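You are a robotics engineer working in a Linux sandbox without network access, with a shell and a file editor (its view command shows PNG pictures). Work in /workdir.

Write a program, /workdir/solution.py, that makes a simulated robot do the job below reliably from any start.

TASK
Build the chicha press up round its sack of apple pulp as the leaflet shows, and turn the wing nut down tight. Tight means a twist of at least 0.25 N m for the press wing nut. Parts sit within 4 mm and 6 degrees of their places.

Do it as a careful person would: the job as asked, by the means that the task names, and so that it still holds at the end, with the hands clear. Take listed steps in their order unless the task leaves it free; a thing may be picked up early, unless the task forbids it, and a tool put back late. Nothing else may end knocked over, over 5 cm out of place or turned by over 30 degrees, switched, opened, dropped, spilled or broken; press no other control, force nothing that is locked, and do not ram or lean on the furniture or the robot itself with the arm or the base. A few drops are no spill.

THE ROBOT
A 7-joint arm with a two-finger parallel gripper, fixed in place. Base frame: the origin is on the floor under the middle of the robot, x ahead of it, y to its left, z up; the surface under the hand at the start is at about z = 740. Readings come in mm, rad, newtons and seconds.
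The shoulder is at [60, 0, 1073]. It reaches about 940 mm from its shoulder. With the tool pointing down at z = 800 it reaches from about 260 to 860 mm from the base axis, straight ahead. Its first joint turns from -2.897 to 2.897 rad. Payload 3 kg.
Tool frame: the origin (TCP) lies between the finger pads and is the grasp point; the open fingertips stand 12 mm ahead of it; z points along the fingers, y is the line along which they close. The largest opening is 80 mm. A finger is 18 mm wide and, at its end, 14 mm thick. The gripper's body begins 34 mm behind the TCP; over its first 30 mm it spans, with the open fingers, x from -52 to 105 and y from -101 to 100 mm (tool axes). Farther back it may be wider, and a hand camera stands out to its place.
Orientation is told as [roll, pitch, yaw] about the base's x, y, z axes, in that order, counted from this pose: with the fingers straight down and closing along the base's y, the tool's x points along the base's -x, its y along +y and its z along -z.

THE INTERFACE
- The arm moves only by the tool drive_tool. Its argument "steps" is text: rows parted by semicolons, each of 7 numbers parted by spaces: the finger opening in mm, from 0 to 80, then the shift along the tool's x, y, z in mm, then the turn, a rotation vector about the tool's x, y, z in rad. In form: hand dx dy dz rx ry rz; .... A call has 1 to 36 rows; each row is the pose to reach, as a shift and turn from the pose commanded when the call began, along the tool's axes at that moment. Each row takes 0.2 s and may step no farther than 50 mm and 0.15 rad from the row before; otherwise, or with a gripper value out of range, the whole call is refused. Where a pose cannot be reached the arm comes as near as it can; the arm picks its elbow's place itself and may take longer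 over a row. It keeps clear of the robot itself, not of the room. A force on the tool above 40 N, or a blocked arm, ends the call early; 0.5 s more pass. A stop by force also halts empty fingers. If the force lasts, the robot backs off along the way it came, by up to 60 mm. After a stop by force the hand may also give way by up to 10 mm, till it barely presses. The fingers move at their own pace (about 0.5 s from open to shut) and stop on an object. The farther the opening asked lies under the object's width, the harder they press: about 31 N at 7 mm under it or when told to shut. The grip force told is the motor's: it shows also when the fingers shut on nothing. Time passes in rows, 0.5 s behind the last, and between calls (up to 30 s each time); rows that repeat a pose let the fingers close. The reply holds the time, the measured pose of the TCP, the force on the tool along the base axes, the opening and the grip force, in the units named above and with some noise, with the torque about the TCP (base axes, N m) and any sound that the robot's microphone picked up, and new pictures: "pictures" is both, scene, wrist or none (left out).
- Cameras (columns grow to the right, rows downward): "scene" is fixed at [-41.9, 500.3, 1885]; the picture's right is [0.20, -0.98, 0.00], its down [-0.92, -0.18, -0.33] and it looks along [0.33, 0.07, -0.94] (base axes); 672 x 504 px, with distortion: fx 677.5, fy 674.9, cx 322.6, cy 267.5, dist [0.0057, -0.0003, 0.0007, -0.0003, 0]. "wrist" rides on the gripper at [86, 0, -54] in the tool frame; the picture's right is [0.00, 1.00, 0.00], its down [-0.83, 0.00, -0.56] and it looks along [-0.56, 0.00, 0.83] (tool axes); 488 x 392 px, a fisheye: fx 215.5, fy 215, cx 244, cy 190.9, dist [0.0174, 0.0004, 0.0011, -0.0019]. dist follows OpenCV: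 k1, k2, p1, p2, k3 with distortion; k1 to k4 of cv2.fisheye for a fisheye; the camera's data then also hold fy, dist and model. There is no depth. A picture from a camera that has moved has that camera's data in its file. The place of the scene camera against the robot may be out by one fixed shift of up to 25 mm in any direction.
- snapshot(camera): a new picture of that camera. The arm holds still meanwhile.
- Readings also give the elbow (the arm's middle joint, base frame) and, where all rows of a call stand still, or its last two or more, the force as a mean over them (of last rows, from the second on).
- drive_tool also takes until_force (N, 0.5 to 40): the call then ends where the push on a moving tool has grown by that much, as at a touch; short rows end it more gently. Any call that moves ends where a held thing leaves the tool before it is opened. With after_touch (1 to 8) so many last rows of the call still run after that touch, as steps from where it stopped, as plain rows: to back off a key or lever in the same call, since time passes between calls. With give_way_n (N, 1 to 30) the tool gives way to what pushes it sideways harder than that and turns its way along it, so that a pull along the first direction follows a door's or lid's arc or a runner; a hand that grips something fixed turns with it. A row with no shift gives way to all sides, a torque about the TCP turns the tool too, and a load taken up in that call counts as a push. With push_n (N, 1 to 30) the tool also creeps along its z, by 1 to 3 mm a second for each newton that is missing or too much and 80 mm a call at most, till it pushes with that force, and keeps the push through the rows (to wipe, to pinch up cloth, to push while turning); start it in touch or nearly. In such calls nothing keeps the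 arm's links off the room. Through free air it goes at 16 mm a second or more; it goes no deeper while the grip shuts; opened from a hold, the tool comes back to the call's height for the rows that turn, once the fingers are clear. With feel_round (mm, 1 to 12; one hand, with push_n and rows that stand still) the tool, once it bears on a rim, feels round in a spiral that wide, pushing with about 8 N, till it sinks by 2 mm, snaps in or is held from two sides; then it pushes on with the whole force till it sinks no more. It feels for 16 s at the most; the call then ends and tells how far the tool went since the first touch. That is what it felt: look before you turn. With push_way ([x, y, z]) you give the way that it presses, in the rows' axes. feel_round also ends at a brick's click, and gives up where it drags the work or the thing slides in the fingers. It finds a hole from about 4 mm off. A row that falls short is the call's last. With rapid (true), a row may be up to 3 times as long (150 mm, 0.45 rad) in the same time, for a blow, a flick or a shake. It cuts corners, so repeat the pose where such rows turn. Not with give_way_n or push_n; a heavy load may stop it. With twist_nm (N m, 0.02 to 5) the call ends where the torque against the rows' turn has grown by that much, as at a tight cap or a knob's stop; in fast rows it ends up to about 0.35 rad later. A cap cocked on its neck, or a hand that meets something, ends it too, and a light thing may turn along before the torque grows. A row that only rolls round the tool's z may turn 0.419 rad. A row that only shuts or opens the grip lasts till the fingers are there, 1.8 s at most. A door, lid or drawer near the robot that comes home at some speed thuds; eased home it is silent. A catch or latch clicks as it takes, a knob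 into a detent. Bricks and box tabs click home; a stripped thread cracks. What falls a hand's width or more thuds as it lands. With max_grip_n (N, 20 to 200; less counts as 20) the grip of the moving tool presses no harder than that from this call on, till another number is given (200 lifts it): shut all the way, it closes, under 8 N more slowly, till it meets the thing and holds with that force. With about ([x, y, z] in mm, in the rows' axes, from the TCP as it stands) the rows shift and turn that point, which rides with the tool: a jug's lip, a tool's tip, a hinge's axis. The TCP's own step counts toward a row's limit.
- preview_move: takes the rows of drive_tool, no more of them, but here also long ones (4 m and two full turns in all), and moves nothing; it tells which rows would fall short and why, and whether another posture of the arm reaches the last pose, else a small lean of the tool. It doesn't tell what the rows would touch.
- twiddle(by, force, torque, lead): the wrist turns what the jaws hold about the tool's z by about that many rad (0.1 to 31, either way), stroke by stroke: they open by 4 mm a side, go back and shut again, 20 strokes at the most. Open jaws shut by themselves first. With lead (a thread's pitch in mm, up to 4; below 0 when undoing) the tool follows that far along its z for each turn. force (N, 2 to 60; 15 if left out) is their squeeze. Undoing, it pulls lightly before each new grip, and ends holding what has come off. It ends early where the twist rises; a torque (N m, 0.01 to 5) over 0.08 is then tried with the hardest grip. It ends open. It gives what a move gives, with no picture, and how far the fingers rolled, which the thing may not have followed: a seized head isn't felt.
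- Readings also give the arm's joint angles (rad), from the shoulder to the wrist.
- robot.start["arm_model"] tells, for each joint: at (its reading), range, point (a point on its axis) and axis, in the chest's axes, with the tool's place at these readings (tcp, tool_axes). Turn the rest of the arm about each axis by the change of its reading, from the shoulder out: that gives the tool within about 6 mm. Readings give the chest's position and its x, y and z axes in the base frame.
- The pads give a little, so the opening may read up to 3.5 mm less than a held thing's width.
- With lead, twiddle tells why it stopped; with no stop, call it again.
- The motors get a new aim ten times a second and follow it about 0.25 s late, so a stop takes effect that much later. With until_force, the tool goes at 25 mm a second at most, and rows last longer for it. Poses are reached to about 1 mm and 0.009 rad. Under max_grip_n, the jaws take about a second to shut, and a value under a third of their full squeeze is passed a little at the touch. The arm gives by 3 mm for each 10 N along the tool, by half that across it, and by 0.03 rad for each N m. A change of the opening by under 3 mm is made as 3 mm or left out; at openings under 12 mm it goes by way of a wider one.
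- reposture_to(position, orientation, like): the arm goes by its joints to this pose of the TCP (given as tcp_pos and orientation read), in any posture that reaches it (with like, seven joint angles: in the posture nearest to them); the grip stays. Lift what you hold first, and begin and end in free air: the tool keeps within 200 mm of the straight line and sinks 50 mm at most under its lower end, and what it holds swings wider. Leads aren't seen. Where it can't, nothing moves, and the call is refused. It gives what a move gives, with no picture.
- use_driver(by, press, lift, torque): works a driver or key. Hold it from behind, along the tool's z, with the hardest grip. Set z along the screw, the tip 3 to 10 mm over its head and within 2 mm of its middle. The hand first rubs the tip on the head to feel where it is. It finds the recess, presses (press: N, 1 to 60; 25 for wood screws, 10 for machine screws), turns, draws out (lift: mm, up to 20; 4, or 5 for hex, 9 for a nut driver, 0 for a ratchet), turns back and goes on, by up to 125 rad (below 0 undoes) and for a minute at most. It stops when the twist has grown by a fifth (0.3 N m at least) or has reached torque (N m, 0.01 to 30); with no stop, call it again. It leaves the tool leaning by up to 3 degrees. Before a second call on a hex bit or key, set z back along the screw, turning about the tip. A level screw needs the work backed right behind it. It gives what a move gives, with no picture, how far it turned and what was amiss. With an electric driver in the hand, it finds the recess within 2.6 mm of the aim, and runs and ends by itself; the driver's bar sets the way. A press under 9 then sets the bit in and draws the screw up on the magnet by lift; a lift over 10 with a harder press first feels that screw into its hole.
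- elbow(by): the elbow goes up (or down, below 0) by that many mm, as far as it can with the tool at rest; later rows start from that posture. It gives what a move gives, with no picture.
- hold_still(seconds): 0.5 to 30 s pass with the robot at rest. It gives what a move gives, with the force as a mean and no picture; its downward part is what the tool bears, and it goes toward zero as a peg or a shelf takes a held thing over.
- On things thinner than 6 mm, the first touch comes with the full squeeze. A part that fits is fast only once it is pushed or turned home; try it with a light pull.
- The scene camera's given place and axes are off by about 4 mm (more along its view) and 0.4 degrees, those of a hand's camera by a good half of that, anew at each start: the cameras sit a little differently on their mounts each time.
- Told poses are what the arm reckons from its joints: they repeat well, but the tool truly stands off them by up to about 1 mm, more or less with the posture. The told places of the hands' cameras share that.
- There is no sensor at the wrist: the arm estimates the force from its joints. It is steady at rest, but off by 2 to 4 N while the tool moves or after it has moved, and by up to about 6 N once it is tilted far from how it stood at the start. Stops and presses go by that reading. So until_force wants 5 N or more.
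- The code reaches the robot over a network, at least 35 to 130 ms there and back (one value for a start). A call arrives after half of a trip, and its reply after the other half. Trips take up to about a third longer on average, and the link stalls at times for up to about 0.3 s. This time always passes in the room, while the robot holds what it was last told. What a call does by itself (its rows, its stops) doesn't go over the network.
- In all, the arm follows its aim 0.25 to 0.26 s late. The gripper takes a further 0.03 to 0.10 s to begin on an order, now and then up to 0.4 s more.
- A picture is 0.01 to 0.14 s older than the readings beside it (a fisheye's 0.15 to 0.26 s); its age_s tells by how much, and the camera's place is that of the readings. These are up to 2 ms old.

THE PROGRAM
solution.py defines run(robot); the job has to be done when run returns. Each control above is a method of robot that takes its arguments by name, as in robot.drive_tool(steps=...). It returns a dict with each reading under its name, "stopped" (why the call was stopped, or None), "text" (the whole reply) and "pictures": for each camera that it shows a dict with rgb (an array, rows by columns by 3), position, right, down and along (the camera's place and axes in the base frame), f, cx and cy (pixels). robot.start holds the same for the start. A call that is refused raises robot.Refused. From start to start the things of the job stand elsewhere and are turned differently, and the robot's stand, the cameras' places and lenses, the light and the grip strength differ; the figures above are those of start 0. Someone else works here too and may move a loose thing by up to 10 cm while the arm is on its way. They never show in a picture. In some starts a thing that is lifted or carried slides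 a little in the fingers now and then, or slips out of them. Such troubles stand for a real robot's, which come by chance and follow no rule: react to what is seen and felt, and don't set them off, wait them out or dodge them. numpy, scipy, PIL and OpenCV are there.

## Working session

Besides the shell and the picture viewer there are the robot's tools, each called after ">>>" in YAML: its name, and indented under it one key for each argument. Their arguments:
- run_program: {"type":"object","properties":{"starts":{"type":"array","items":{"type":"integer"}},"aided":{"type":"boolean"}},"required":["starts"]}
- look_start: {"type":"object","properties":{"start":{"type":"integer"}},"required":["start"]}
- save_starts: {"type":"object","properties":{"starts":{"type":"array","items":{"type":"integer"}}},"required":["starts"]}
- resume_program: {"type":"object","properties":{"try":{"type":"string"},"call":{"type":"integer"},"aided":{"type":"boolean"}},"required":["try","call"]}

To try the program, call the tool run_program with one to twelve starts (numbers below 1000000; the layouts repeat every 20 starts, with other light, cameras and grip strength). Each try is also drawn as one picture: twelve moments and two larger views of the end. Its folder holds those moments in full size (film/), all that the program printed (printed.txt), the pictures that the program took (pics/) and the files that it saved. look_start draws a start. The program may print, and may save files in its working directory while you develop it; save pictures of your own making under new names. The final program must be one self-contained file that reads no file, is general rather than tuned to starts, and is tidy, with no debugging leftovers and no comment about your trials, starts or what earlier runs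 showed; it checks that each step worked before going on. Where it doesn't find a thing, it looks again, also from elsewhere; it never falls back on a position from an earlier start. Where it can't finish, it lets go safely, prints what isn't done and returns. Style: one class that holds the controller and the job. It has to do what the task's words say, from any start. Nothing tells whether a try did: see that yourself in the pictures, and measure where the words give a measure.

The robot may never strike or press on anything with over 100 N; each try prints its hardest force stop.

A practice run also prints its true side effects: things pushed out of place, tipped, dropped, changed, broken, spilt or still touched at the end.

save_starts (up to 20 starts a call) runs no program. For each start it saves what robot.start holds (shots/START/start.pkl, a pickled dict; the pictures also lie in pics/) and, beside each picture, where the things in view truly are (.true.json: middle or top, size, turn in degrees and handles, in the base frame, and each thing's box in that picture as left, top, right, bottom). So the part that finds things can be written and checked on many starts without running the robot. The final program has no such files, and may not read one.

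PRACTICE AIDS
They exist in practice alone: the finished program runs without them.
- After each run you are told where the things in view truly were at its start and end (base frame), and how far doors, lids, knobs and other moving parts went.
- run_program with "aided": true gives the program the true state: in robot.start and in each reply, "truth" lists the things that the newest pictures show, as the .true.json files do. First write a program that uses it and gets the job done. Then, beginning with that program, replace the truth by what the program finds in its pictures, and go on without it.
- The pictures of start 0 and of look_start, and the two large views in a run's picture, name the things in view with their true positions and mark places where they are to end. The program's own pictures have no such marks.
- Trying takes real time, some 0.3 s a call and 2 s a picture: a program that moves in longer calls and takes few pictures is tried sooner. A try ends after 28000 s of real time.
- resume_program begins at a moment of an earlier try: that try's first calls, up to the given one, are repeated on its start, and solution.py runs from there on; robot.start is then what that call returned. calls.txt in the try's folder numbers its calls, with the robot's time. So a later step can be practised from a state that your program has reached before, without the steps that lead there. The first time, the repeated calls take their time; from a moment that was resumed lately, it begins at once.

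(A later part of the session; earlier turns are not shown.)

```bash
cd /workdir && cat src/30_search.py src/45_survey.py
```

```text
    # ------------------------------------------------------------------ finding things

    def spot_press(self, views, cells):
        """The likeliest of these places for the red pan with its sack, and how well it fits."""
        cells = cells[self.colour_share(views, cells + SACK_TOP * Z, WOOD) > 0.3]
        if not len(cells):
            return 0.0, None
        ring = turn(np.outer(np.arange(16) * np.pi / 8, Z)) @ X
        pan, sack, beyond = (self.colour_share(views, cells[:, None] + radius * ring + height * Z, colour).mean(1)
                             for radius, height, colour in ((92, 62, RED), (36, SACK_TOP, WOOD), (118, 68, RED)))
        scores = (pan - beyond) * sack
        return scores.max(), cells[scores > scores.max() - 0.03].mean(0)

    def find_press(self, views, guess):
        score, origin = self.spot_press(views, self.grid(guess, 200, 6) + TABLE * Z)
        if score < 0.25:
            return None
        views = self.nearest_views(views, origin + SACK_TOP * Z, 8)
        press = self.thing('press', (np.eye(3), origin))
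        spins = turn(np.outer(np.radians(np.arange(0, 360, 1.5)), Z))
        feet = np.array([turn(a * Z) @ (r, y, h) for a, h in zip(np.radians([60, 180, 300, 0]), (6, 6, 6, 48))
                         for r in (112, 120) for y in (-8, 8)])
        for reaches in ((6, 4, 3), (3, 2, 1.5)):
            self.fit(press, views, FLAT * [1, 1, 0, 0, 0, 0], reaches)
            scores = self.rate_poses('press', spins, np.tile(press.pose[1], (len(spins), 1)), views, 600)
            scores += 0.3 * self.colour_share(views, feet @ spins.transpose(0, 2, 1) + press.pose[1], RED).mean(1)
            press.pose = spins[scores.argmax()], press.pose[1]
        self.fit(press, views, FLAT, (2, 1.5))
        return press if self.match(press, views).edges > 0.3 else None

    def loose_colour(self, views, colour, centre, radius, heights, step=5):
        """Points above the table that show a colour which no known thing accounts for."""
        cells = self.grid(centre, radius, step) + TABLE * Z
        found = []
        for height in heights:
            points = cells + height * Z
            points = points[self.colour_share(views, points, colour, fresh=True) > 0.65]
            if colour == BROWN:
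                points = points[self.colour_share(views, points + (110 - height) * Z, BROWN) < 0.6]
            found.append(points)
        return np.vstack(found)

    def colour_rating(self, kind, axes, origins, views):
        skin = self.shapes[kind].skin[:12]
        points = (skin[:, :3] - 2.5 * skin[:, 3:]) @ axes.transpose(0, 2, 1) + origins[:, None]
        return self.colour_share(views, points, self.shapes[kind].colour).mean(1)

    def resting_poses(self, kind, rest, views, centre, radius):
        """Many poses in which a thing might rest on the table in this way."""
        form = self.shapes[kind]
        heights = form.cloud @ rest[2]
        spins = turn(np.outer(np.arange(0, form.period if rest[2, 2] > 0.5 else 2 * np.pi, 9 / form.span), Z)) @ rest
        if form.colour is None:
            spins = turn(np.outer(np.radians(np.arange(-15, 16, 2.5)), Z)) @ self.press.pose[0]
            cells = self.grid(centre, radius, 9) + TABLE * Z
            cells = cells[(cells - self.press.pose[1]) @ self.press.pose[0][:, 0] < -100]
        elif form.colour == NEUTRAL:
            cells = self.grid(centre, radius, 4 + form.span // 60) + TABLE * Z
        else:
            cells = self.loose_colour(views, form.colour, centre, radius, [form.middle @ rest[2] - heights.min()])
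        origins = (cells[:, None] - spins @ form.middle).reshape(-1, 3)
        origins[:, 2] = TABLE - heights.min()
        return np.tile(spins, (len(cells), 1, 1)), origins

    def edge_votes(self, view, colour):
        """A picture that is 1 on edges beside this colour, 0 on the edges of known things, and -1 elsewhere."""
        soft = cv2.GaussianBlur((np.log(view.rgb + 12.0) * 80 - 195).astype(np.uint8), (0, 0), 0.7)
        edges = cv2.dilate(cv2.Canny(soft, 22, 44, L2gradient=True), cv2.getStructuringElement(cv2.MORPH_CROSS, (3, 3)))
        beside = cv2.dilate((view.colours == colour).astype(np.uint8), np.ones((5, 5)))
        known = view.blind.copy()
        for thing in self.things:
            points, pixels, normals, _ = self.visible_edges(view, thing)
            half = normals[:, ::-1] * [-1, 1] * 5 * view.focal[0] / np.linalg.norm(points - view.position, axis=1)[:, None]
            for start, end in zip(*np.rint([pixels - half, pixels + half]).astype(int).tolist()):
                cv2.line(known, start, end, 1, 3)
        return np.where(known, 0, np.where(edges * beside, 1, -1)).astype(np.int8)

    def loose_edges(self, views, colour, centre, radius):
        """Points and tangents of the edges in space that most views agree on, and no known thing accounts for."""
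        cells = self.grid(centre, radius, 2.5)
        over_press = cells[self.from_press(cells) < 140]
        points = np.vstack([(cells if height < 90 else over_press) + (TABLE + height) * Z
                            for height in np.arange(3, SPINDLE_TOP + 20, 2.5)]).astype(np.float32)
        votes, planes = np.zeros((len(views), len(points)), np.int8), []
        for view, vote in zip(views, votes):
            picture = self.edge_votes(view, colour)
            for batch in np.array_split(np.arange(len(points)), 20):
                index = self.pixel_index(view, self.project(view, points[batch]))
                vote[batch] = picture[index] * (np.linalg.norm(points[batch] - view.position, axis=1) < view.depth[index] + 2)
        kept = ((votes > 0).sum(0) >= 3) & (votes.sum(0) >= 2)
        points, votes = points[kept], votes[:, kept]
        for view, vote in zip(views, votes):
            pixels = self.project(view, points)
            flow = view.flow[self.pixel_index(view, pixels)].astype(float)
            angle = np.arctan2(flow[:, 1], flow[:, 0]) / 2
            ahead = self.rays(view, pixels + np.c_[-np.sin(angle), np.cos(angle)])
            planes.append(unit(np.cross(ahead, self.rays(view, pixels))) * (vote[:, None] > 0))
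        spreads, axes = np.linalg.eigh(np.einsum('vni,vnj->nij', planes, planes))
        kept = (spreads[:, 0] < 0.008 * ((votes > 0).sum(0) - 2)) & (spreads[:, 1] > 0.06)
        return np.repeat(np.hstack([points, axes[:, :, 0]])[kept], votes.sum(0)[kept] - 1, 0)

    def strewn_poses(self, kind, views, centre, radius):
        """Many poses of any turn that have one of a thing's edges on a loose edge in space."""
        form = self.shapes[kind]
        anchors = self.loose_edges(views, form.colour, centre, radius)
        count = 40000 if len(anchors) else 0
        anchors, edges = self.random.choice(anchors, count), self.random.choice(form.edges[form.edges[:, 12] == 0], count)
        along = anchors[:, 3:] * self.random.choice((-1, 1), (count, 1))
        across = unit(np.cross(along, self.random.normal(size=(count, 3))))
        own = np.stack([edges[:, 3:6], edges[:, 6:9], np.cross(edges[:, 3:6], edges[:, 6:9])], 1)
        axes = np.stack([along, across, np.cross(along, across)], 2) @ own
        origins = anchors[:, :3] - np.einsum('nij,nj->ni', axes, edges[:, :3])
        above = (axes[:, 2] @ form.skin[:60, :3].T).min(1) + origins[:, 2] > TABLE - 4
        return axes[above], origins[above]

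    def improve(self, kind, axes, origins, views, slack, count):
        """Breeds the best of many poses; gives the best distinct ones."""
        form = self.shapes[kind]
        coloured = form.colour not in (None, NEUTRAL)

        def rate(samples):
            scores = self.rate_poses(kind, axes, origins, views, samples)
            return scores + 0.5 * self.colour_rating(kind, axes, origins, views) if coloured else scores

        def distinct(scores, number):
            marks = np.hstack([origins + axes @ form.middle, abs(axes[:, :, form.long_axis]) * 0.6 * form.span])
            chosen, scores = [], scores.copy()
            while len(chosen) < number and np.isfinite(scores.max()):
                chosen.append(scores.argmax())
                scores[np.linalg.norm(marks - marks[chosen[-1]], axis=1) < 12] = -np.inf
            return chosen

        first = self.colour_rating(kind, axes, origins, views) if coloured and not slack.all() else rate(14)
        best = np.argsort(-first)[:2500]
        axes, origins = axes[best], origins[best]
        scores = rate(36)
        mask = (slack > 0) * np.repeat([1, 1.5 / form.span], 3)
        rounds = ((4, 50), (3, 35), (2.5, 25), (2, 20), (1.5, 15)) if slack.all() else ((2.5, 25), (1.5, 17))
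        for spread, number in rounds:
            best = distinct(scores, number + 2 * count)
            noise = self.random.normal(size=(len(best), 24, 6)) * mask
            if slack.all():
                lengthwise = self.random.normal(size=(len(best), 8, 2, 1)) * [[4], [0.15]]
                noise[:, -8:] = 0.2 * noise[:, -8:] + (lengthwise * axes[best][:, None, None, :, form.long_axis]).reshape(-1, 8, 6)
            noise[:, 0] = 0
            axes = turn(spread * noise[..., 3:].reshape(-1, 3)) @ np.repeat(axes[best], 24, 0)
            origins = (origins[best][:, None] + spread * noise[..., :3]).reshape(-1, 3)
            scores = rate(60)
        return [(axes[k], origins[k]) for k in distinct(scores, 2 * count + 3)]

    def overlaps(self, thing):
        """Whether a thing would lie inside another or in the table."""
        points = thing.shape.skin[:200, :3] @ thing.pose[0].T + thing.pose[1]
        inside = points[:, 2] < TABLE - 4
        for other in self.things:
            if other is not thing and np.linalg.norm(other.pose[1] - thing.pose[1]) < other.shape.size + thing.shape.size:
                local = (points - other.pose[1]) @ other.pose[0]
                inside |= np.min([gap_to(s, local) for s in other.shape.solids], 0) < (1 if other.kind == thing.kind else -2)
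        return inside.mean() > 0.12

    def shows_through(self, thing, views):
        """How plainly the edges of known things show where this one, if it were real, would hide them."""
        total = weight = 0.0
        for view, other in itertools.product(views, self.things):
            points, pixels, normals, weights = self.visible_edges(view, other)
            total += (weights * self.hidden(view, points, [thing])) @ self.edge_match(view, pixels, normals)
            weight += weights @ self.hidden(view, points, [thing])
        return total / (weight + 8)

    def rating(self, thing, views):
        """How sure it is that a thing is where it is thought to be: above 0.4 where it is."""
        match = self.match(thing, views)
        return match.edges * (min(1, match.colour / 0.7) if thing.shape.colour is not None else 1)

    def finds(self, kind, views, centre, radius, rest):
        """Things of a kind that seem to rest in this way, or to lie anyhow where rest is None."""
        slack = FREE if rest is None else FLAT
        axes, origins = (self.strewn_poses(kind, views, centre, radius) if rest is None else
                         self.resting_poses(kind, rest, views, centre, radius))
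        for pose in self.improve(kind, axes, origins, views, slack, self.missing(kind)) if len(axes) else ():
            thing = self.thing(kind, pose)
            near = self.nearest_views(views, self.middle(thing), 6)
            if near and not self.overlaps(thing):
                self.fit(thing, near, slack, (3, 2, 1.5))
                if self.rating(thing, near) > 0.25:
                    self.refit(thing, near)
                    thing.score = self.rating(thing, near)
                    yield thing

    def search(self, kind, views, centre, radius, rests, guesses=(), sure=0.4):
        """Adds the missing things of a kind that show in one of these rests, or as guessed; the surest come first."""
        if not self.missing(kind):
            return
        self.shade(views)
        finds = [thing for rest in rests for thing in self.finds(kind, views, centre, radius, rest)]
        for thing in sorted(finds + [t for t in guesses if t.kind == kind], key=lambda thing: -thing.score):
            near = self.nearest_views(views, self.middle(thing), 6)
            if self.missing(kind) and thing.score * self.exposure(thing, near) > sure and self.is_real(thing, near):
                self.things.append(thing)
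                if not self.lies_flat(thing):
                    thing.score = self.hunt(thing, near, FREE)

    def exposure(self, thing, views):
        """1 where enough of a thing's edges are in view to trust its rating, down to 0 where none are."""
        return min(1, self.match(thing, views).amount / (0.9 * len(thing.shape.edges)))

    def is_real(self, thing, views):
        """Whether a thing has room, rests on something, and hides what lies behind it."""
        gap = min(self.clearance(thing.shape, thing.pose, self.cloud([thing])), self.points_on(thing)[:, 2].min() - TABLE)
        return gap < 7 and not self.overlaps(thing) and self.shows_through(thing, views) < thing.score - 0.12

    def refit(self, thing, views):
        """Fits a thing with all its freedoms; one that rests flat on the table is kept flat."""
        if thing.kind in ('leaflet', 'rack'):
            return self.fit(thing, views, FLAT, (3, 2, 1.5))
        starts, tries = [thing.pose], []
        if thing.kind == 'stave':
            starts.append(shifted(thing.pose, 11 * Z))
        if thing.shape.mirror:
            starts.append(compose(thing.pose, (turn(np.pi * Y), 2 * thing.shape.mirror * Z)))
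        for pose in starts:
            thing.pose = pose
            self.fit(thing, views, FREE, (3, 2, 1.5))
            self.lay_down(thing, views)
            doubt = 0.04 * self.overturned(thing) + 0.2 * self.overlaps(thing)
            tries.append((self.rating(thing, views) - doubt, -len(tries), thing.pose))
        thing.pose = max(tries)[2]

    def lay_down(self, thing, views):
        """Sets a thing flat on the table where it nearly is so."""
        axes, origin = thing.pose
        up = np.round(axes[2]) * (abs(axes[2]) > np.cos(0.08))
        bottom = (thing.shape.cloud @ up).min()
        if up.any() and abs(self.middle(thing)[2] - thing.shape.middle @ up + bottom - TABLE) < 4.5:
            thing.pose = turn(np.cross(axes @ up, Z)) @ axes, np.r_[origin[:2], TABLE - bottom]
            self.fit(thing, views, FLAT, (2, 1.5))

    @staticmethod
    def middle(thing):
        return thing.pose[0] @ thing.shape.middle + thing.pose[1]

    def missing(self, kind):
        return max(0, STOCK[kind] - sum(t.kind == kind for t in self.things))

    # ------------------------------------------------------------------ looking round

    def vantage(self, point, spin, height=LOOKOUT):
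        """A tool pose with a point in the camera's view, at this height above the table or as near it as there is room."""
        facing, cloud = turn((heading(point - self.shoulder) + spin) * Z), self.cloud()
        for level in TABLE + np.r_[np.arange(height, LOOKOUT, 25), LOOKOUT]:
            ahead = self.lens[1][0] - 0.45 * (level - self.lens[1][2] - point[2])
            pose = facing @ DOWN, np.r_[point[:2], level] + ahead * facing[:, 0]
            pose = self.within_reach(self.to_polar(pose, -spin), 300, 670)
            if min(self.room(pose, 80, cloud)) > 20:
                break
        return pose

    def visit(self, poses):
        """Views from these poses, or from as near to them as the arm gets."""
        views = []
        for pose in poses:
            with contextlib.suppress(Trouble):
                self.travel(pose, 80)
            views.append(self.look())
        return views

    def circle(self, point, count, height=LOOKOUT):
        """Views of a point from all sides."""
        spins = np.linspace(-1.6, 3.1, count) + self.random.uniform(-0.2, 0.2)
        return self.visit([self.vantage(point, spin, height) for spin in (spins if self.joints[6] > -0.8 else spins[::-1])])

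    def locate_press(self):
        """Finds the press, and gives the views that show it."""
        pictures = self.robot.start['pictures']
        views = [self.make_view(pictures['wrist'], self.tool), self.make_view(pictures['scene'])]
        self.balance_white(views[:1], self.tool[1])
        cells = self.grid(self.shoulder, 900, 10) + TABLE * Z
        hints = sorted((self.spot_press([view], cells) for view in views), key=lambda hint: -hint[0])
        ring = [np.r_[self.shoulder[:2], TABLE] + turn(azimuth * Z) @ X * 500 for azimuth in (0, 0.7, 1.4, -0.7, -1.4)]
        for point in [point for score, point in hints if score > 0] + ring:
            views = self.visit([self.vantage(point, 0)])
            self.balance_white(views, point)
            score, point = self.spot_press(views, self.grid(point, 400, 8) + TABLE * Z)
            if score > 0.25:
                views += self.circle(point + 80 * Z, 6)
                self.balance_white(views, point)
                self.press = self.find_press(views, point)
                if self.press:
                    self.things.append(self.press)
                    return views
        raise Failure('the press was not found')

    def round_press(self):
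        """Points just above the table, on a way round the press."""
        spots = [(-120, 230), (-120, 430), (130, 430), (150, 230), (190, 0), (150, -230), (130, -430), (-120, -430), (-120, -230)]
        return np.c_[spots, np.full(len(spots), 30)] @ self.press.pose[0].T + self.press.pose[1]

    def tour(self, twist):
        return self.visit([self.vantage(point, twist * (-1) ** k) for k, point in enumerate(self.round_press())])

    def take_stock(self, views):
        """Finds what lies on the table, with a closer look wherever these views leave doubt."""
        self.review(views)
        for upright, kind in itertools.product((True, False), STOCK):
            rests = self.shapes[kind].rests
            self.search(kind, views, self.press.pose[1], 600, rests[:1] if upright else rests[1:])
        for thing in [t for t in self.loose_parts() if t.score < 0.6 or not self.lies_flat(t) or self.overturned(t)]:
            if thing.doubtful and self.knows(thing):
                self.inspect(self.middle(thing))
        for point in [*self.unexplained(views), *self.random.permutation(self.round_press())[:3]]:
            if any(self.missing(kind) for kind in self.grasps):
                self.inspect(point, 170)
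        self.seen_on_table += [self.middle(t)[:2] for t in self.things if t.kind != 'leaflet']

    def inspect(self, point, radius=130):
        """Takes a close look at a place, and settles what lies there."""
        def is_near(thing):
            return np.linalg.norm((self.middle(thing) - point)[:2]) < 65
        views, guesses = self.circle(point, 4, 150), []
        for thing in filter(is_near, self.loose_parts()):
            self.refit(thing, views)
            thing.score, thing.doubtful = self.rating(thing, views), False
            if thing.score < 0.65 and self.from_press(self.middle(thing)) > 100:
                guesses.append(thing)
                self.forget(thing)
        self.review(views)
        known = len(self.things)
        for _, kind in itertools.product(range(2), self.grasps):
            self.search(kind, views, point, radius, [*self.shapes[kind].rests, None], guesses, 0.48)
        for thing in self.things[known:]:
            thing.doubtful = not is_near(thing)

    def unexplained(self, views):
        """The middles of the largest patches that have the colour of a missing part."""
        self.shade(views)
        colours = {self.shapes[kind].colour for kind in self.grasps if self.missing(kind)} - {NEUTRAL}
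        points = np.vstack([np.zeros((0, 3))] + [self.loose_colour(views, colour, self.press.pose[1], 600, (8, 20, 40), 8)
                                                 for colour in colours])
        points = points[self.from_edge(points) > -30]
        patches = []
        while len(points) and len(patches) < 4:
            members = max(cKDTree(points).query_ball_point(points, 45), key=len)
            if len(members) < 8:
                break
            patches.append(points[members].mean(0))
            points = points[np.linalg.norm(points - patches[-1], axis=1) > 90]
        return patches

    def from_edge(self, points):
        """How far points lie inside the work area."""
        return (WORK_AREA - abs((points - self.press.pose[1]) @ self.press.pose[0])[..., :2]).min(-1)

    def review(self, views):
        """Forgets the loose parts that these views show to be gone; gives where they were."""
        gone = []
        for thing in self.loose_parts():
            near = [v for v in self.nearest_views(views, self.middle(thing), 4)
                    if np.linalg.norm(v.position - self.middle(thing)) < 450]
            if near and self.is_gone(thing, near):
                gone.append(self.middle(thing))
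                self.forget(thing)
        return gone

    def is_gone(self, thing, views):
        if self.match(thing, views).amount < 0.15 * len(thing.shape.edges) or self.rating(thing, views) > 0.25:
            return False
        trial = self.thing(thing.kind, thing.pose)
        self.things, things = [t for t in self.things if t is not thing], self.things
        self.fit(trial, views, FLAT / 4, (3, 2))
        gone, self.things = self.rating(trial, views) < 0.25, things
        return gone

    def knows(self, thing):
        return any(t is thing for t in self.things)

    def forget(self, thing):
        self.things = [t for t in self.things if t is not thing]

    def loose_parts(self, kind=None):
        return [t for t in self.things if t.kind in ([kind] if kind else self.grasps)
                and not t.place and not (self.held and t is self.held.part)]

    @staticmethod
    def overturned(thing):
        return bool(thing.shape.mirror) and thing.pose[0][2, 2] < 0

    def lies_flat(self, thing):
        heights = thing.shape.cloud @ thing.pose[0][2] + thing.pose[1][2]
        return abs(thing.pose[0][2]).max() > 0.9999 and abs(heights.min() - TABLE) < 0.5
```

```bash
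cd /workdir && cat src/40_plan.py
```

```text
    # ------------------------------------------------------------------ planning

    def lay_out(self):
        """Where the parts go, in the leaflet's order."""
        def place(kind, angle, at, outward, way, leeway, drops=(0,)):
            facing = self.press.pose[0] @ turn(angle * Z)
            return Place(kind, [(facing, self.press.pose[1] + facing @ at)], way, leeway, facing @ outward, drops)
        halves = -np.pi / 2, np.pi / 2
        wings = heading(self.press.pose[1] - self.shoulder) - heading(self.press.pose[0][:, 0]) + 1.2
        return [
            *(place('stave', k * np.pi / 5 + np.pi / 2, (0, -POCKET_RADIUS, POCKET_FLOOR + STAVE_LENGTH / 2), -Y,
                    [(4, 125), (0, 28)], 18, (0, *np.arange(7, 16, 1.2))) for k in (-2, -3, -4, 5, 4, -1, 0, 1, 2, 3)),
            place('hoop', 0, (0, 0, HOOP_SEAT), X, [(0, 25)], 11, (1, 3, 6, 8)),
            *(place('plate', a, (0, 0, SACK_TOP), Y, [(8, 60), (1, 52)], 6) for a in halves),
            *(place('block', a, (21, 0, NOTCH_FLOOR + 22.5), X, [(6, 20), (0, 15)], 3.5) for a in halves),
            place('washer', 0, (0, 0, WASHER_TOP - 6), X, [(0, SPINDLE_TOP - WASHER_TOP + 19)], 20),
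            place('nut', wings, (0, 0, THREAD_START), X, [(0, 19)], 4)]

    def reach_table(self, kind, options, poses, levelling=0.0):
        """The tool poses of these grasps on a part in these poses, with a first cost for each.

        With levelling, the hand is held more level by that angle, and the part turns as the fingers shut.
        """
        symmetry = self.grasps[kind][1]
        part_axes = np.concatenate([axes @ symmetry for axes, _ in poses])
        part_origins = np.repeat([origin for _, origin in poses], len(symmetry), 0)
        axes = part_axes @ np.array([g.pose[0] for g in options])[:, None]
        points = np.einsum('sij,gj->gsi', part_axes, [g.pose[1] for g in options]) + part_origins
        if levelling:
            slopes = np.clip(np.arcsin(0.999 * axes[..., 2, 1:2]), -levelling, levelling)
            axes = turn((slopes * unit(np.cross(Z, axes[..., 1]))).reshape(-1, 3)).reshape(axes.shape) @ axes
        tilt = np.arccos(np.clip(-axes[..., 2, 2], -1, 1))
        usable = (tilt < 1.15) & (abs(axes[..., 2, 1]) < 0.8)
        lowest = points[..., 2] + TIP * axes[..., 2, 2] - 9 * abs(axes[..., 2, 0]) - TABLE
        body = (axes[usable][:, 2] @ corners(hand_solids(0)[6:]).T).min(1) + points[usable][:, 2] + 2 - TABLE
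        lowest[usable] = np.minimum(lowest[usable], body)
        usable &= lowest > -15
        costs = np.full(tilt.shape, np.inf)
        costs[usable] = 4 * tilt[usable] ** 2 + np.max([self.posture(axes[usable], points[usable] + rise * Z).strain
                                                        for rise in (0, 80)], 0)
        return Record(axes=axes, points=points, costs=costs, lowest=lowest, options=options,
                      part_axes=part_axes, part_origins=part_origins)

    @staticmethod
    def above(pose, rise):
        """A tool pose raised, at first along the steepest way that open fingers come off a part."""
        closing = pose[0][:, 1]
        return shifted(pose, min(rise, 28) * unit(Z - closing[2] * closing) + max(rise - 28, 0) * Z)

    def tightness(self, pose, opening, cloud, ease=0.0):
        """The cost of the gaps that the hand keeps at a pose and on its way up from there."""
        cloud = cloud[((cloud - pose[1]) ** 2 @ (1, 1, 1) < 420 ** 2) & (cloud[:, 2] > pose[1][2] - 100)]
        least = np.inf
        for rises in ((0,), (12, 28, 50, 80)):
            swept = np.vstack([cloud + pose[1] - self.above(pose, rise)[1] for rise in rises])
            least = np.minimum(least, self.room(pose, opening, swept))
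            if least[0] < 0.75 - ease or least[1] < 2 - ease:
                return np.inf
        fingers, hand = least
        return 0.4 * max(0, 4 - fingers) + 3 * max(0, 0.75 - fingers) + 0.3 * (max(0, 9 - hand) + max(0, 5.5 - hand))

    def blindness(self, tool, part, pose):
        """The share of a part, in this pose, that other things hide from the hand camera."""
        points = part.shape.skin[:16, :3] @ pose[0].T + pose[1]
        camera = Record(position=compose(tool, self.lens)[1])
        return self.hidden(camera, points, [t for t in self.things if t is not part]).mean()

    def wariness(self, tool):
        """The cost of a tool pose near those at which something went wrong."""
        return 4 * sum(np.linalg.norm(at - tool[1]) < 40 and (axes * tool[0]).sum() > 2.97 for axes, at in self.mishaps)

    def best_stance(self, part, table, index, cloud, spreads, drops, limit, ease=0.0):
        """The cheapest way to have the hand at one grasp of a part: tool pose, part pose, opening and drop."""
        best, width = Record(cost=np.inf), table.options[index].width
        for k in np.argsort(table.costs[index]):
            tool, pose = (table.axes[index, k], table.points[index, k]), (table.part_axes[k], table.part_origins[k])
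            if table.costs[index, k] >= min(best.cost, limit):
                break
            if table.lowest[index, k] + max(drops) < 1.5 - ease:
                continue
            least = table.costs[index, k] + self.wariness(tool)
            least += 8 * self.blindness(shifted(tool, 25 * Z), part, shifted(pose, 25 * Z)) ** 2
            for rank, opening in enumerate(np.minimum(np.add(width, spreads), 80)):
                for drop in drops[::-1]:
                    cost = least + 0.8 * rank + 0.02 * drop ** 2
                    if cost < min(best.cost, limit):
                        cost += self.tightness(shifted(tool, drop * Z), opening, cloud, ease)
                    if cost < min(best.cost, limit):
                        best = Record(cost=cost, tool=tool, part=pose, opening=opening, drop=drop)
                    if cost == np.inf:
                        break
        return best

    def plans(self, part, places, levelling=0.0):
        """The cheapest way to take a part to each of these places in turn, where there is one."""
        grips = self.grasps[part.kind][0]
        pick, others = self.reach_table(part.kind, grips, [part.pose], levelling), self.cloud([part])
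        everything = np.vstack([others, self.points_on(part) - Z])
        costs, starts = np.array([g.cost for g in grips]) + pick.costs.min(1), {}
        for place in places:
            indices, best, limit = np.flatnonzero(costs < place.limit), None, place.limit
            if not len(indices):
                continue
            put = self.reach_table(part.kind, [grips[k] for k in indices], place.poses)
            for bound, row, k in sorted(zip(costs[indices] + put.costs.min(1), itertools.count(), indices)):
                if bound >= limit:
                    break
                if k not in starts:
                    starts[k] = self.best_stance(part, pick, k, everything, (26, 18) if levelling else (13, 7), (0,), 2 * AWKWARD)
                    costs[k] = grips[k].cost + starts[k].cost
                end = self.best_stance(part, put, row, others, place.spreads, place.drops, limit - costs[k])
                if costs[k] + end.cost < limit:
                    limit = costs[k] + end.cost
                    best = Record(part=part, place=place, grasp=grips[k], start=starts[k], end=end, cost=limit)
            if best:
                yield best

    def stance_with_held(self, place):
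        """How to have the held part at a place, as it now sits in the fingers; None where that can't be done."""
        part, grasp = self.held.part, Record(pose=inverse(self.held.pose), width=self.held.width)
        table = self.reach_table(part.kind, [grasp], place.poses)
        end = self.best_stance(part, table, 0, self.cloud(), place.spreads, place.drops, 2 * AWKWARD, 1.5)
        return end if np.isfinite(end.cost) else None

    def points_on(self, thing):
        return thing.shape.cloud @ thing.pose[0].T + thing.pose[1]

    def from_press(self, points):
        return np.linalg.norm((points - self.press.pose[1])[..., :2], axis=-1)

    def lying_on(self, part):
        """The loose parts that lie on this one or over it."""
        found = []
        for other in self.loose_parts():
            if other is not part and np.linalg.norm(other.pose[1] - part.pose[1]) < 200:
                local = (self.points_on(other)[:, None] - np.outer(np.arange(8, 60, 6), Z) - part.pose[1]) @ part.pose[0]
                if min(gap_to(s, local).min() for s in part.shape.solids) < -1.4 and self.middle(other)[2] > self.middle(part)[2]:
                    found.append(other)
        return found

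    def comfort(self, points, cloud):
        """How good points on the table are for taking a part there: clear of tall things and in easy reach."""
        tall = cKDTree(cloud[cloud[:, 2] > TABLE + 60, :2]).query(points[..., :2])[0]
        radius = np.linalg.norm(points[..., :2] - self.shoulder[:2], axis=-1)
        return 0.5 * np.minimum(tall, 190) - 0.4 * np.maximum(abs(radius - 525) - 60, 0)

    def open_spots(self, part):
        """A few points on the table, among those seen to bear things, where a part can be taken with ease."""
        hull = cv2.convexHull(np.array(self.seen_on_table, np.float32))
        cells = self.grid(self.press.pose[1], 600, 20)
        cells = cells[[cv2.pointPolygonTest(hull, (x, y), True) > 10 for x, y, _ in cells]]
        cloud = self.cloud([part])
        room = cKDTree(cloud[:, :2]).query(cells[:, :2])[0] - part.shape.span
        merit = (2 * np.minimum(room, 40) + self.comfort(cells, cloud)
                 - 0.03 * np.linalg.norm(cells[:, :2] - part.pose[1][:2], axis=1))
        spots = []
        while len(spots) < 3 and np.isfinite(merit).any():
            spots.append(cells[merit.argmax()])
            merit[(np.linalg.norm(cells - spots[-1], axis=1) < 110) | (room < 10)] = -np.inf
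        return spots

    @staticmethod
    def on_table(part, spot, turns):
        """Poses of a part, turned in these ways, that touch the table with its middle over a spot."""
        return [(axes, np.r_[(spot - axes @ part.shape.middle)[:2], TABLE - (part.shape.cloud @ axes[2]).min()]) for axes in turns]

    def stands(self, part):
        """Whether a part is the right way up."""
        return (part.pose[0] @ self.grasps[part.kind][1])[:, 2, 2].max() > 0.95

    def parkings(self, part, place, rests=None):
        """Ways to set a part down in the open, those first from which it is easiest to bring to its place."""
        now = abs(part.pose[0][2]).argmax()
        rests = sorted(rests or part.shape.rests, key=lambda rest: (rest[2, 2] < 0.5, abs(rest[2]).argmax() == now))
        for rest, spot in itertools.product(rests, self.open_spots(part)):
            spin = heading(spot - self.shoulder)
            if rest[2, 2] > 0.5:
                spin += heading(place.poses[0][0][:, 0]) - heading(place.poses[0][1] - self.shoulder)
            else:
                spin -= heading(rest[:, part.shape.long_axis])
            for spins in ([spin], spin + np.arange(1, 12) * np.pi / 6):
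                poses = self.on_table(part, spot, turn(np.outer(spins, Z)) @ rest)
                yield Place(part.kind, poses, [(0, 15)], 4, limit=2 * AWKWARD)

    def tippings(self, part, tilts=(20, 40, 55, 70, 90, 120, 150, 180)):
        """Ways to set a part down tilted, so that it tips over by itself; the most upright ones come first."""
        spins, spots = turn(np.outer(np.arange(8) * np.pi / 4, Z)), self.open_spots(part)[:2]
        ways = [X] if part.kind in ('hoop', 'washer') else [X, Y, -X, -Y]
        for tilt, spot in itertools.product(np.radians(tilts), spots):
            poses = self.on_table(part, spot, np.concatenate([spins @ turn(tilt * way) for way in ways]))
            yield Place(part.kind, poses, [(0, 25)], 20, spreads=(45, 25, 10), limit=2.5 * AWKWARD, tilted=True)

    def helps(self, part, pose, place):
        """Whether a part in this pose would be out of the way, fit to go to its place, or at least to be stood up."""
        if part.kind != place.kind:
            return True
        before, part.pose = part.pose, pose
        stands = () if self.stands(part) else self.parkings(part, place, part.shape.rests[:1])
        found = any(self.plans(part, itertools.chain([place], stands)))
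        part.pose = before
        return found

    def moves(self, parts, place):
        """Plans that bring one of these parts to a place, then those that bring one to where it is easier to take."""
        for part in parts:
            if part.kind == place.kind:
                yield from self.plans(part, [place])
        for levelling, part in itertools.product((0, 0.35), parts):
            for plan in self.plans(part, self.parkings(part, place), levelling):
                if self.helps(part, plan.end.part, place):
                    yield plan
        for tilts in ((20, 40, 55, 70), (90, 120, 150, 180)):
            for part, levelling in itertools.product(parts, (0, 0.35)):
                yield from self.plans(part, self.tippings(part, tilts), levelling)

    def pushes(self, part):
        """For each direction in which a part can slide, the shift that frees it most; the best come first."""
        others, centre, found = self.cloud([part]), self.middle(part), []
        least = min(6, self.clearance(part.shape, part.pose, others) - 1.5)
        lengthwise = heading(part.pose[0][:, part.shape.long_axis])
        for direction in turn(np.outer(lengthwise + np.arange(24) * np.pi / 12, Z)) @ X:
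            shifts = np.array(list(itertools.takewhile(
                lambda shift: self.clearance(part.shape, shifted(part.pose, shift), others) > least
                and self.from_edge(centre + shift) > min(60, self.from_edge(centre)),
                np.outer(np.arange(10, 111, 10), direction))))[3:]
            if len(shifts):
                gains = 2 * self.comfort(centre + shifts, others) + 0.25 * shifts @ direction
                gains += 15 * abs(direction @ part.pose[0][:, part.shape.long_axis]) ** 8
                found.append((-gains.max(), len(found), shifts[gains.argmax()]))
        return [shift for _, _, shift in sorted(found)]

    def shove_for(self, part, shift):
        """Where the shut fingers start and end to push a part so far; None where there is no room for them."""
        others, body, centre, direction = self.cloud([part]), self.points_on(part), self.middle(part), unit(shift)
        bottom, backs, best = body[:, 2].min(), np.outer(np.arange(0, 130, 5), direction), Record(cost=9)
        leans = [0 * X] + [tilt * turn(k * np.pi / 4 * Z) @ X for tilt in (0.4, 0.6, 0.8) for k in range(8)]
        for lean, quarter, high in itertools.product(leans, range(4), (0, 1)):
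            axes = turn(lean) @ turn((heading(direction) + quarter * np.pi / 2) * Z) @ DOWN
            tip = centre[2] if high else bottom + np.clip(0.3 * (centre[2] - bottom), 3, 10)
            point = np.r_[centre[:2], tip + 9 * abs(axes[2, 0]) + 14.5 * abs(axes[2, 1])] - TIP * axes[:, 2]
            cost = lean @ lean + 3 * high + self.posture(axes, point + shift - backs[10]).strain
            if cost >= best.cost:
                continue
            local = (body[::3] + backs[:, None] - point) @ axes
            gaps = np.min([gap_to(s, local).min(1) for s in hand_solids(0)[:7]], 0)
            start = axes, point - backs[np.flatnonzero(np.r_[True, gaps[1:-1] < 7])[-1] + 1]
            end = shifted(start, shift + 8 * direction)
            cost += self.wariness(start) + max(self.posture(*start).strain, self.posture(*self.above(start, 80)).strain)
            if cost < best.cost:
                cost += self.tightness(start, 0, np.vstack([others, body]), -2)
            if cost < best.cost:
                cost += self.tightness(end, 0, others, -2)
            if cost < best.cost and min(min(self.room((axes, p), 0, others)) for p in between(start[1], end[1], 20)) > 3:
                best = Record(cost=cost, part=part, start=start, end=end, shift=shift)
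        return best if best.cost < 9 else None

    def plan_shove(self, part, place):
        """The push that frees a part, or else the one that gives it most room; or None."""
        shoves = list(itertools.islice(filter(None, (self.shove_for(part, shift) for shift in self.pushes(part))), 6))
        helpful = (shove for shove in shoves if self.helps(part, shifted(part.pose, shove.shift), place))
        return next(itertools.chain(helpful, shoves), None)
```

```bash
cd /workdir && cat src/50_job.py
```

```text
    # ------------------------------------------------------------------ handling parts

    def track(self, part, views):
        """Refits a part that is about to be taken."""
        before = part.pose
        self.fit(part, views, FLAT if self.lies_flat(part) else FREE / 2, (5, 3, 2, 1.5))
        if self.rating(part, views[-1:]) < 0.3 or np.linalg.norm(part.pose[1] - before[1]) > 6:
            self.forget(part)
            raise Trouble(f'the {part.kind} is not where it was')

    def pick(self, plan):
        part, grip, views = plan.part, compose(inverse(plan.start.part), plan.start.tool), []
        part.pose = plan.start.part
        self.travel(self.above(plan.start.tool, 80), plan.start.opening)
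        for rise in (28, 0):
            views.append(self.look())
            self.track(part, views)
            goal = self.above(compose(part.pose, grip), rise)
            touched = self.drive([goal, goal], 5, until_force=7)
            if touched and (rise or np.linalg.norm(self.tool[1] - goal[1]) > 2.5):
                raise Trouble(f'the fingers met something on their way to the {part.kind}')
        if not touched:
            self.settle(goal)
        self.grip(part, inverse(plan.grasp.pose), plan.grasp.width)
        aside = self.way_out(goal)
        self.carry([shifted(self.above(goal, rise), aside) for rise in ((4, 28, 50) if aside.any() else (28, 50))], 14)
        self.check_hold()

    def way_out(self, pose):
        """The shift that draws the held part out from under whatever is over it."""
        cloud = self.cloud()

        def gap(shift):
            return min(self.free_gap(shifted(self.above(pose, rise), shift), cloud) for rise in range(4, 80, 8))
        if gap(0 * X) > -1.5:
            return 0 * X
        shifts = [0 * X] + [length * turn(k * np.pi / 4 * Z) @ X for length in (15, 30, 45) for k in range(8)]
        return max(shifts, key=lambda shift: min(gap(shift), 3) - 0.03 * np.linalg.norm(shift))

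    def grip(self, part, pose, width):
        """Shuts the fingers on a part that has this pose in the tool's frame."""
        before = self.asked
        self.set_opening(0)
        if not -5 < self.opening - width < 4:
            self.set_opening(before)
            raise Trouble(f'the fingers did not close on the {part.kind}')
        self.held = Record(part=part, pose=pose, width=width)

    def let_go(self, opening, rise=50):
        self.held = None
        self.set_opening(opening)
        self.drive([self.above(self.tool, 28), self.above(self.tool, rise)], 14)

    def carry(self, poses, pace, **limits):
        if self.drive(poses, pace, **limits):
            raise Trouble(f'the {self.held.part.kind} did not get through ({self.reply["stopped"]})')

    def still_holds(self):
        return self.opening > self.held.width - 6

    def check_hold(self):
        """Finds how the held part sits in the fingers."""
        if not self.still_holds():
            raise Trouble(f'the {self.held.part.kind} slipped out of the fingers')
        part, views = self.held.part, [self.look()]
        starts, tries = [part.pose, part.pose, *self.swung_poses(part, views)], []
        for k, pose in enumerate(starts):
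            part.pose = pose
            self.fit(part, views, IN_HAND, (14, 10, 7, 5, 3, 2, 1.5) if k == 1 else (4, 3, 2, 1.5), self.tool)
            tries.append((self.match(part, views).edges - (0, 0.05, 0.17)[min(k, 2)], -k, part.pose))
        edges, _, part.pose = max(tries)
        if edges < 0.33:
            self.hunt(part, views, IN_HAND * (2, 1, 2, 1, 3, 1), self.tool)
        self.held.pose = compose(inverse(self.tool), part.pose)

    def swung_poses(self, part, views):
        """The likeliest poses of a held part that has slid down and swung round between the pads."""
        (_, closing, along), pads = self.tool[0].T, self.tool[1] + 6 * self.tool[0][:, 2]
        down = unit(closing[2] * closing - Z + 0.01 * along)
        poses = [compose((turn(angle * closing), pads), shifted(part.pose, slide * down - pads))
                 for angle in np.linspace(-1.3, 1.3, 53) for slide in (0, 3, 6, 9)]
        scores = self.rate_poses(part.kind, *map(np.array, zip(*poses)), views, 150)
        return [poses[k] for k in np.argsort(-scores)[:4]]

    def tool_for(self, place, end, offset, rise, aside=0):
        """The tool's pose that has the held part so far out from its place, and so far above it."""
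        return compose(shifted(end.part, offset * np.array(place.outward) + rise * Z + aside), inverse(self.held.pose))

    def insert(self, place, end):
        """Brings the held part down into a place, feeling round for the way in where it sticks."""
        part = self.held.part
        self.travel(self.tool_for(place, end, *place.way[0]))
        self.check_hold()
        if len(place.way) > 1:
            self.carry([self.tool_for(place, end, *step) for step in place.way + place.way[-1:]], 5, until_force=8)
            self.check_hold()
        offset, start = place.way[-1]
        for aside in [0, *(turn(k * 2.4 * Z) @ place.outward * (1.2 + 0.25 * k) for k in range(8))]:
            self.settle(self.tool_for(place, end, offset, start, aside))
            self.drive([self.tool_for(place, end, offset, end.drop or -4, aside)] * 2, 2.5, until_force=7)
            rise = part.pose[1][2] - end.part[1][2]
            if rise < place.leeway:
                return
            start = rise + 3
            self.carry([shifted(self.tool, 3 * Z)], 5)
            self.check_hold()
        raise Trouble(f'the {part.kind} sticks {rise:.0f} mm above its place')

    def put(self, place):
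        """Puts the held part in a place; tells whether its hold allowed that."""
        end = self.stance_with_held(place)
        if end is None:
            return False
        part = self.held.part
        self.insert(place, end)
        if place is self.places[-1]:
            self.turn_nut()
        else:
            part.pose = end.part
        self.let_go(end.opening)
        if place.tilted:
            self.find_again(part)
        return True

    def find_again(self, part, shift=0):
        """Takes the hand off a part that has been set moving, and sees how it has come to rest."""
        self.back_off()
        self.forget(part)
        self.inspect(self.middle(part) + shift, 150)

    def set_aside(self, place):
        """Sets the held part down in the open."""
        part = self.held.part
        if not any(map(self.put, itertools.chain(self.parkings(part, place), self.tippings(part)))):
            raise Trouble(f'there is no way to set the {part.kind} down')

    def shove(self, plan):
        """Pushes a part that the fingers can't get round out into the open."""
        self.travel(self.above(plan.start, 80), 0)
        self.track(plan.part, [self.look()])
        if self.drive([self.above(plan.start, 28), plan.start], 5, until_force=7):
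            raise Trouble(f'the fingers met something beside the {plan.part.kind}')
        if self.drive([plan.end], 5, until_force=10):
            self.mishaps.append(plan.start)
        self.drive([shifted(self.tool, -6 * unit(plan.shift))], 5)
        self.find_again(plan.part, plan.shift)

    def back_off(self):
        self.drive([self.above(self.tool, 28), self.above(self.tool, np.clip(TABLE + LOOKOUT - self.tool[1][2], 28, 110))], 14)

    # ------------------------------------------------------------------ checking seats

    def seat_of(self, part, place):
        """The pose in which a part would sit in a place, turned most like it is now."""
        axes, origin = place.poses[0]
        options = axes @ self.grasps[part.kind][1]
        axes = options[(options * part.pose[0]).sum((1, 2)).argmax()]
        if part.kind in ('hoop', 'washer', 'nut'):
            axes = turn((heading(part.pose[0][:, 0]) - heading(axes[:, 0])) * Z) @ axes
        return axes, origin

    def misfit(self, part, place):
        """How far a part is from its seat in a place, as a share of the 4 mm and 6 degrees that are allowed.

        Heights show less surely, and the hoop is granted more play sideways, as it is nudged to the middle afterwards.
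        """
        axes, origin = self.seat_of(part, place)
        sideways = 0.35 if part.kind == 'hoop' else 1
        error = (self.middle(part) - axes @ part.shape.middle - origin) * (sideways, sideways, 0.8)
        return max(np.linalg.norm(error) / 4, np.linalg.norm(turn_vector(part.pose[0] @ axes.T)) / np.radians(6))

    def shows(self, part, views):
        return self.exposure(part, views) > 0.17

    def seems_seated(self, part, views, tolerance):
        seat = part.pose
        self.fit(part, views, FREE / 2, (5, 3, 2, 1.5))
        seated = self.match(part, views).edges > 0.33 and self.misfit(part, part.place) < tolerance
        part.pose = seat
        return seated

    def is_pinned(self, part):
        """Whether a part is hidden, and kept in its place, by one that came later."""
        cover = dict(stave='hoop', plate='washer').get(part.kind)
        return any(other.kind == cover and self.from_press(other.pose[1]) < 25 for other in self.things)

    def unseated(self, views, tolerance):
        """The parts that show to be out of their places."""
        return [part for part in self.things if part.place and not self.is_pinned(part) and self.shows(part, views)
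                and not self.seems_seated(part, views, tolerance)]

    def press_views(self):
        return self.circle(self.press.pose[1] + SACK_TOP * Z, 5, 255)

    def examine(self, places, views):
        """Looks on the press for the parts that are missing, first in these places."""
        guesses = [self.thing(place.kind, place.poses[0]) for place in places if self.missing(place.kind)]
        for part in guesses:
            part.score = self.hunt(part, views, FREE)
            if part.score > 0.33 and self.place_of(part) and self.is_real(part, views):
                self.things.append(part)
        for _, kind in itertools.product(range(2), self.grasps):
            self.search(kind, views, self.press.pose[1], 140, [None], guesses)
        for part in filter(self.place_of, self.loose_parts()):
            part.place = self.place_of(part)
            part.pose = self.seat_of(part, part.place)

    def place_of(self, part):
        return next((place for place in self.open_places() if place.kind == part.kind and self.misfit(part, place) < 0.8), None)

    def survey_press(self):
        """Settles by close views which parts sit in their places, and what else lies on the press."""
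        views = self.press_views()
        for part in self.loose_parts():
            if self.from_press(self.middle(part)) < 100:
                self.forget(part)
        self.examine(self.open_places()[:1], views)
        for part in self.unseated(views, 0.8):
            self.forget(part)
            self.examine([part.place], views)

    def check_seats(self, newest):
        """Makes sure that the newest part, and those of its kind before it, sit where they were put."""
        views, count = [self.look()], len(self.open_places())
        shown = [part for part in self.things if part.place and part.kind == newest.kind and self.shows(part, views)]
        if not any(part is newest for part in shown) or not all(self.seems_seated(part, views, 0.65) for part in shown):
            self.survey_press()
        if len(self.open_places()) > count:
            raise Trouble(f'a {self.open_places()[0].kind} does not sit in its place')

    def centre_hoop(self, hoop):
        """Nudges the hoop, with the back of a finger, to the middle of the play that the staves leave it."""
        seat = hoop.pose
        for beyond in (1, 2, 3):
            self.fit(hoop, self.press_views(), FLAT / 3, (5, 3, 2, 1.5))
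            error, hoop.pose = hoop.pose[1] - seat[1], seat
            if np.linalg.norm(error) < 1.8:
                return
            out, cloud = unit(error), self.cloud()
            point = seat[1] + (77.5 + 14.5 + 40 - beyond) * out + (5 + TIP) * Z
            starts = [(turn((heading(out) + side) * Z) @ DOWN, point + error + 8 * out) for side in (-np.pi / 2, np.pi / 2)]
            start = min(starts, key=lambda pose: self.posture(*pose).strain + self.tightness(pose, 80, cloud))
            self.travel(self.above(start, 40), 80)
            if not self.drive([start, start], 5, until_force=7):
                self.drive([(start[0], point)] * 2, 2, until_force=12)
            self.drive([start, self.above(start, 40)], 10)

    # ------------------------------------------------------------------ the wing nut

    def spin_round(self, angle, step, **limits):
        """Turns the tool clockwise round the spindle, so far in each row; tells whether it was stopped."""
        axes, arm = self.tool[0], (self.tool[1] - self.press.pose[1]) * (1, 1, 0)
        angles = np.linspace(0, angle, int(np.ceil(abs(angle) / step)) + 1)[1:37]
        return self.send([np.r_[(turn(-a * Z) @ arm - arm) @ axes, -a * axes[2]] for a in angles], **limits)

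    def turn_nut(self):
        """Turns the held nut, with a light push, as far as the wrist goes; tells whether it met resistance."""
        return self.spin_round(max(self.roll_range[1] - 1.05 - self.joints[6], 0.5), 0.12, push_n=6, twist_nm=0.3)

    def find_wings(self, nut):
        """Finds how the nut is turned and how high it sits; tells by how much that turn is not the expected one."""
        views, expected = [self.look()], heading(nut.pose[0][:, 0])
        origin = np.r_[self.press.pose[1][:2], nut.pose[1][2]]
        tries = []
        for angle in expected + np.linspace(-np.pi / 2, np.pi / 2, 49):
            nut.pose = turn(angle * Z), origin
            tries.append((self.rating(nut, views), angle))
        nut.pose = turn(max(tries)[1] * Z), origin
        self.fit(nut, views, np.array([0, 0, 2, 0, 0, 0.2]))
        if self.match(nut, views).edges < 0.3:
            raise Trouble('the wing nut does not show on the spindle')
        return abs(wrap(heading(nut.pose[0][:, 0]) - expected))

    def straddle(self, nut, opening, lead):
        """Lowers the fingers on both sides of the hub, turned so far toward the wings, with the wrist wound back."""
        azimuth = heading(nut.pose[1] - self.shoulder)
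        pose = turn((azimuth + (heading(nut.pose[0][:, 0]) - lead - azimuth) % np.pi) * Z) @ DOWN, nut.pose[1] + 18 * Z
        self.travel(shifted(pose, 30 * Z), opening)
        if self.drive([pose, pose], 6, until_force=7):
            raise Trouble('the fingers met the wings of the nut')
        self.settle(pose)

    def run_down(self, nut):
        """Gives the nut a stroke by its hub, which slips in the fingers before it can be overdone."""
        self.straddle(nut, 50, 0)
        self.grip(nut, compose(inverse(self.tool), nut.pose), 36)
        resisted = self.turn_nut()
        self.let_go(50, 36)
        return resisted

    def push_wings(self, nut):
        """Pushes the wings round with open fingers, in small steps; tells whether the nut took the full twist."""
        self.straddle(nut, 70, 0.95)
        idle, twists = self.reply['wrist_torque'][2], [0.0, 0.0]
        while min(twists[-2:]) < TWIST and len(twists) < 40 and self.joints[6] < self.roll_range[1] - 0.5:
            self.spin_round(0.04, 0.02)
            twists.append(self.reply['wrist_torque'][2] - idle)
        self.spin_round(-0.15, 0.04)
        self.let_go(70, 36)
        return min(twists[-2:]) >= TWIST

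    def tighten(self, nut):
        """Runs the nut down onto the washer and turns it tight."""
        resisted = False
        for _ in range(40):
            try:
                resisted = self.find_wings(nut) > 0.3 or resisted
                if not resisted or nut.pose[1][2] > TABLE + WASHER_TOP + 7:
                    resisted = self.run_down(nut)
                elif self.push_wings(nut):
                    return
                else:
                    resisted = False
            except Trouble as trouble:
                print(f'Trying again: {trouble}.')
                self.let_go(max(self.asked, 50))
                self.travel(self.vantage(nut.pose[1], self.random.uniform(-1, 2.5), 270))
        raise Failure('the wing nut does not get tight')

    # ------------------------------------------------------------------ the job

    def open_places(self):
        return [place for place in self.places if not any(thing.place is place for thing in self.things)]

    def look_for(self, kind):
        """Searches table and press for what is missing of a kind: once, or from ever new sides if there is no other."""
        for _ in range(1 if self.loose_parts(kind) else 4):
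            if self.missing(kind):
                self.take_stock(self.tour(self.random.uniform(-1.5, 1.5)))
            if self.missing(kind):
                self.survey_press()
        if self.missing(kind) and not self.loose_parts(kind):
            raise Failure(f'a {kind} is nowhere to be found')

    def candidates(self, place):
        """The parts to move next: those in the way on the press, else those of the place's kind."""
        def rank(part):
            return not self.stands(part), self.from_press(self.middle(part))
        parts = sorted(self.loose_parts(place.kind), key=rank)
        strays = [part for part in self.loose_parts() if (self.from_press(self.points_on(part)) < 78).any()]
        return strays or [part for part in parts if not self.lying_on(part)] or [
            other for part in parts for other in self.lying_on(part)]

    def neighbours(self, parts):
        """The other loose parts near these, the nearest first."""
        def distance(other):
            return min(np.linalg.norm(self.middle(other) - self.middle(part)) for part in parts)
        return sorted((other for other in self.loose_parts() if 0 < distance(other) < 170), key=distance)

    def attempt(self, place):
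        """Brings a part to a place, or at least to where it is easier to take."""
        self.rest_arm()
        self.look_for(place.kind)
        if place not in self.open_places()[:1]:
            return
        parts = self.candidates(place)
        plan = next(self.moves(parts, place), None)
        if plan is None:
            shove = next(filter(None, (self.plan_shove(part, place) for part in parts)), None)
            if shove:
                return self.shove(shove)
            plan = next(self.moves(self.neighbours(parts), place), None)
        if plan is None:
            raise Trouble(f'the {parts[0].kind} can be neither taken nor pushed free')
        self.pick(plan)
        if not self.put(plan.place):
            self.set_aside(place)
        elif plan.place is place:
            plan.part.place = place
            self.check_seats(plan.part)

    def recover(self, place):
        """After a mishap, gets the hand free and empty, and takes stock again."""
        point = np.r_[self.tool[1][:2], TABLE + 30]
        self.mishaps.append(self.tool)
        if self.held and not self.still_holds():
            self.forget(self.held.part)
            self.held = None
        self.back_off()
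        if self.held:
            self.set_aside(place)
        self.rest_arm()
        if self.from_press(point) < 170:
            self.survey_press()
        self.inspect(point, 220)

    def rest_arm(self):
        """Brings the elbow back up, high above the table, where it has drifted aside."""
        joints = self.posture(*self.tool).joints
        if abs((self.reply['elbow'] - self.shoulder) @ turn(joints[0] * Z) @ Y) < 60:
            return
        self.travel(self.vantage(self.tool[1], np.clip(self.to_polar(self.tool, self.joints[6])[5], -1.5, 3)))
        with contextlib.suppress(self.robot.Refused):
            self.note(self.robot.reposture_to(position=self.reply['tcp_pos'], orientation=self.reply['orientation'],
                                              like=self.posture(*self.tool).joints.tolist()))

    def assemble(self, last):
        """Fills the places in their order, whatever comes in between, up to a part of this kind; gives that part."""
        upset = False
        while not any(part.place and part.kind == last for part in self.things):
            place = self.open_places()[0]
            if place.tries == 25:
                raise Failure(f'a {place.kind} could not be put in its place')
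            place.limit = AWKWARD + (0 if place.kind == 'nut' else 2 * place.tries)
            place.tries += 1
            try:
                (self.recover if upset else self.attempt)(place)
                upset = False
            except (Trouble, self.robot.Refused) as trouble:
                print(f'Trying again: {trouble}.')
                upset = True
        return next(part for part in self.things if part.kind == last)

    def withdraw(self):
        """Sets down what is still held, and takes the hand clear."""
        if self.held and self.still_holds():
            with contextlib.suppress(Trouble):
                self.back_off()
                self.set_aside(self.open_places()[0])
        if self.held:
            self.drive([shifted(self.tool, (TABLE - self.tool[1][2]) * Z)], 5, until_force=7)
            self.let_go(self.opening + 10)
        if self.tool[1][2] < TABLE + LOOKOUT - 5:
            self.back_off()

    def build(self):
        try:
            views = self.locate_press() + self.tour(0.5)
            self.calibrate(views)
            self.take_stock(views)
            self.places = self.lay_out()
            hoop = self.assemble('hoop')
            with contextlib.suppress(Trouble):
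                self.centre_hoop(hoop)
            self.tighten(self.assemble('nut'))
        except (Failure, Trouble, self.robot.Refused) as trouble:
            left = ', '.join(place.kind for place in self.open_places()) if self.places else 'all'
            print(f'Giving up: {trouble}.\nNot done: the wing nut is not tight. Parts not in place: {left or "none"}.')
        else:
            print('The press is built and its wing nut is tight.')
            for kind in {part.kind for part in self.unseated(self.press_views(), 1)} - {'nut'}:
                print(f'Not sure: a {kind} seems to have left its place.')
        self.withdraw()


def run(robot):
    PressBuilder(robot).build()
```

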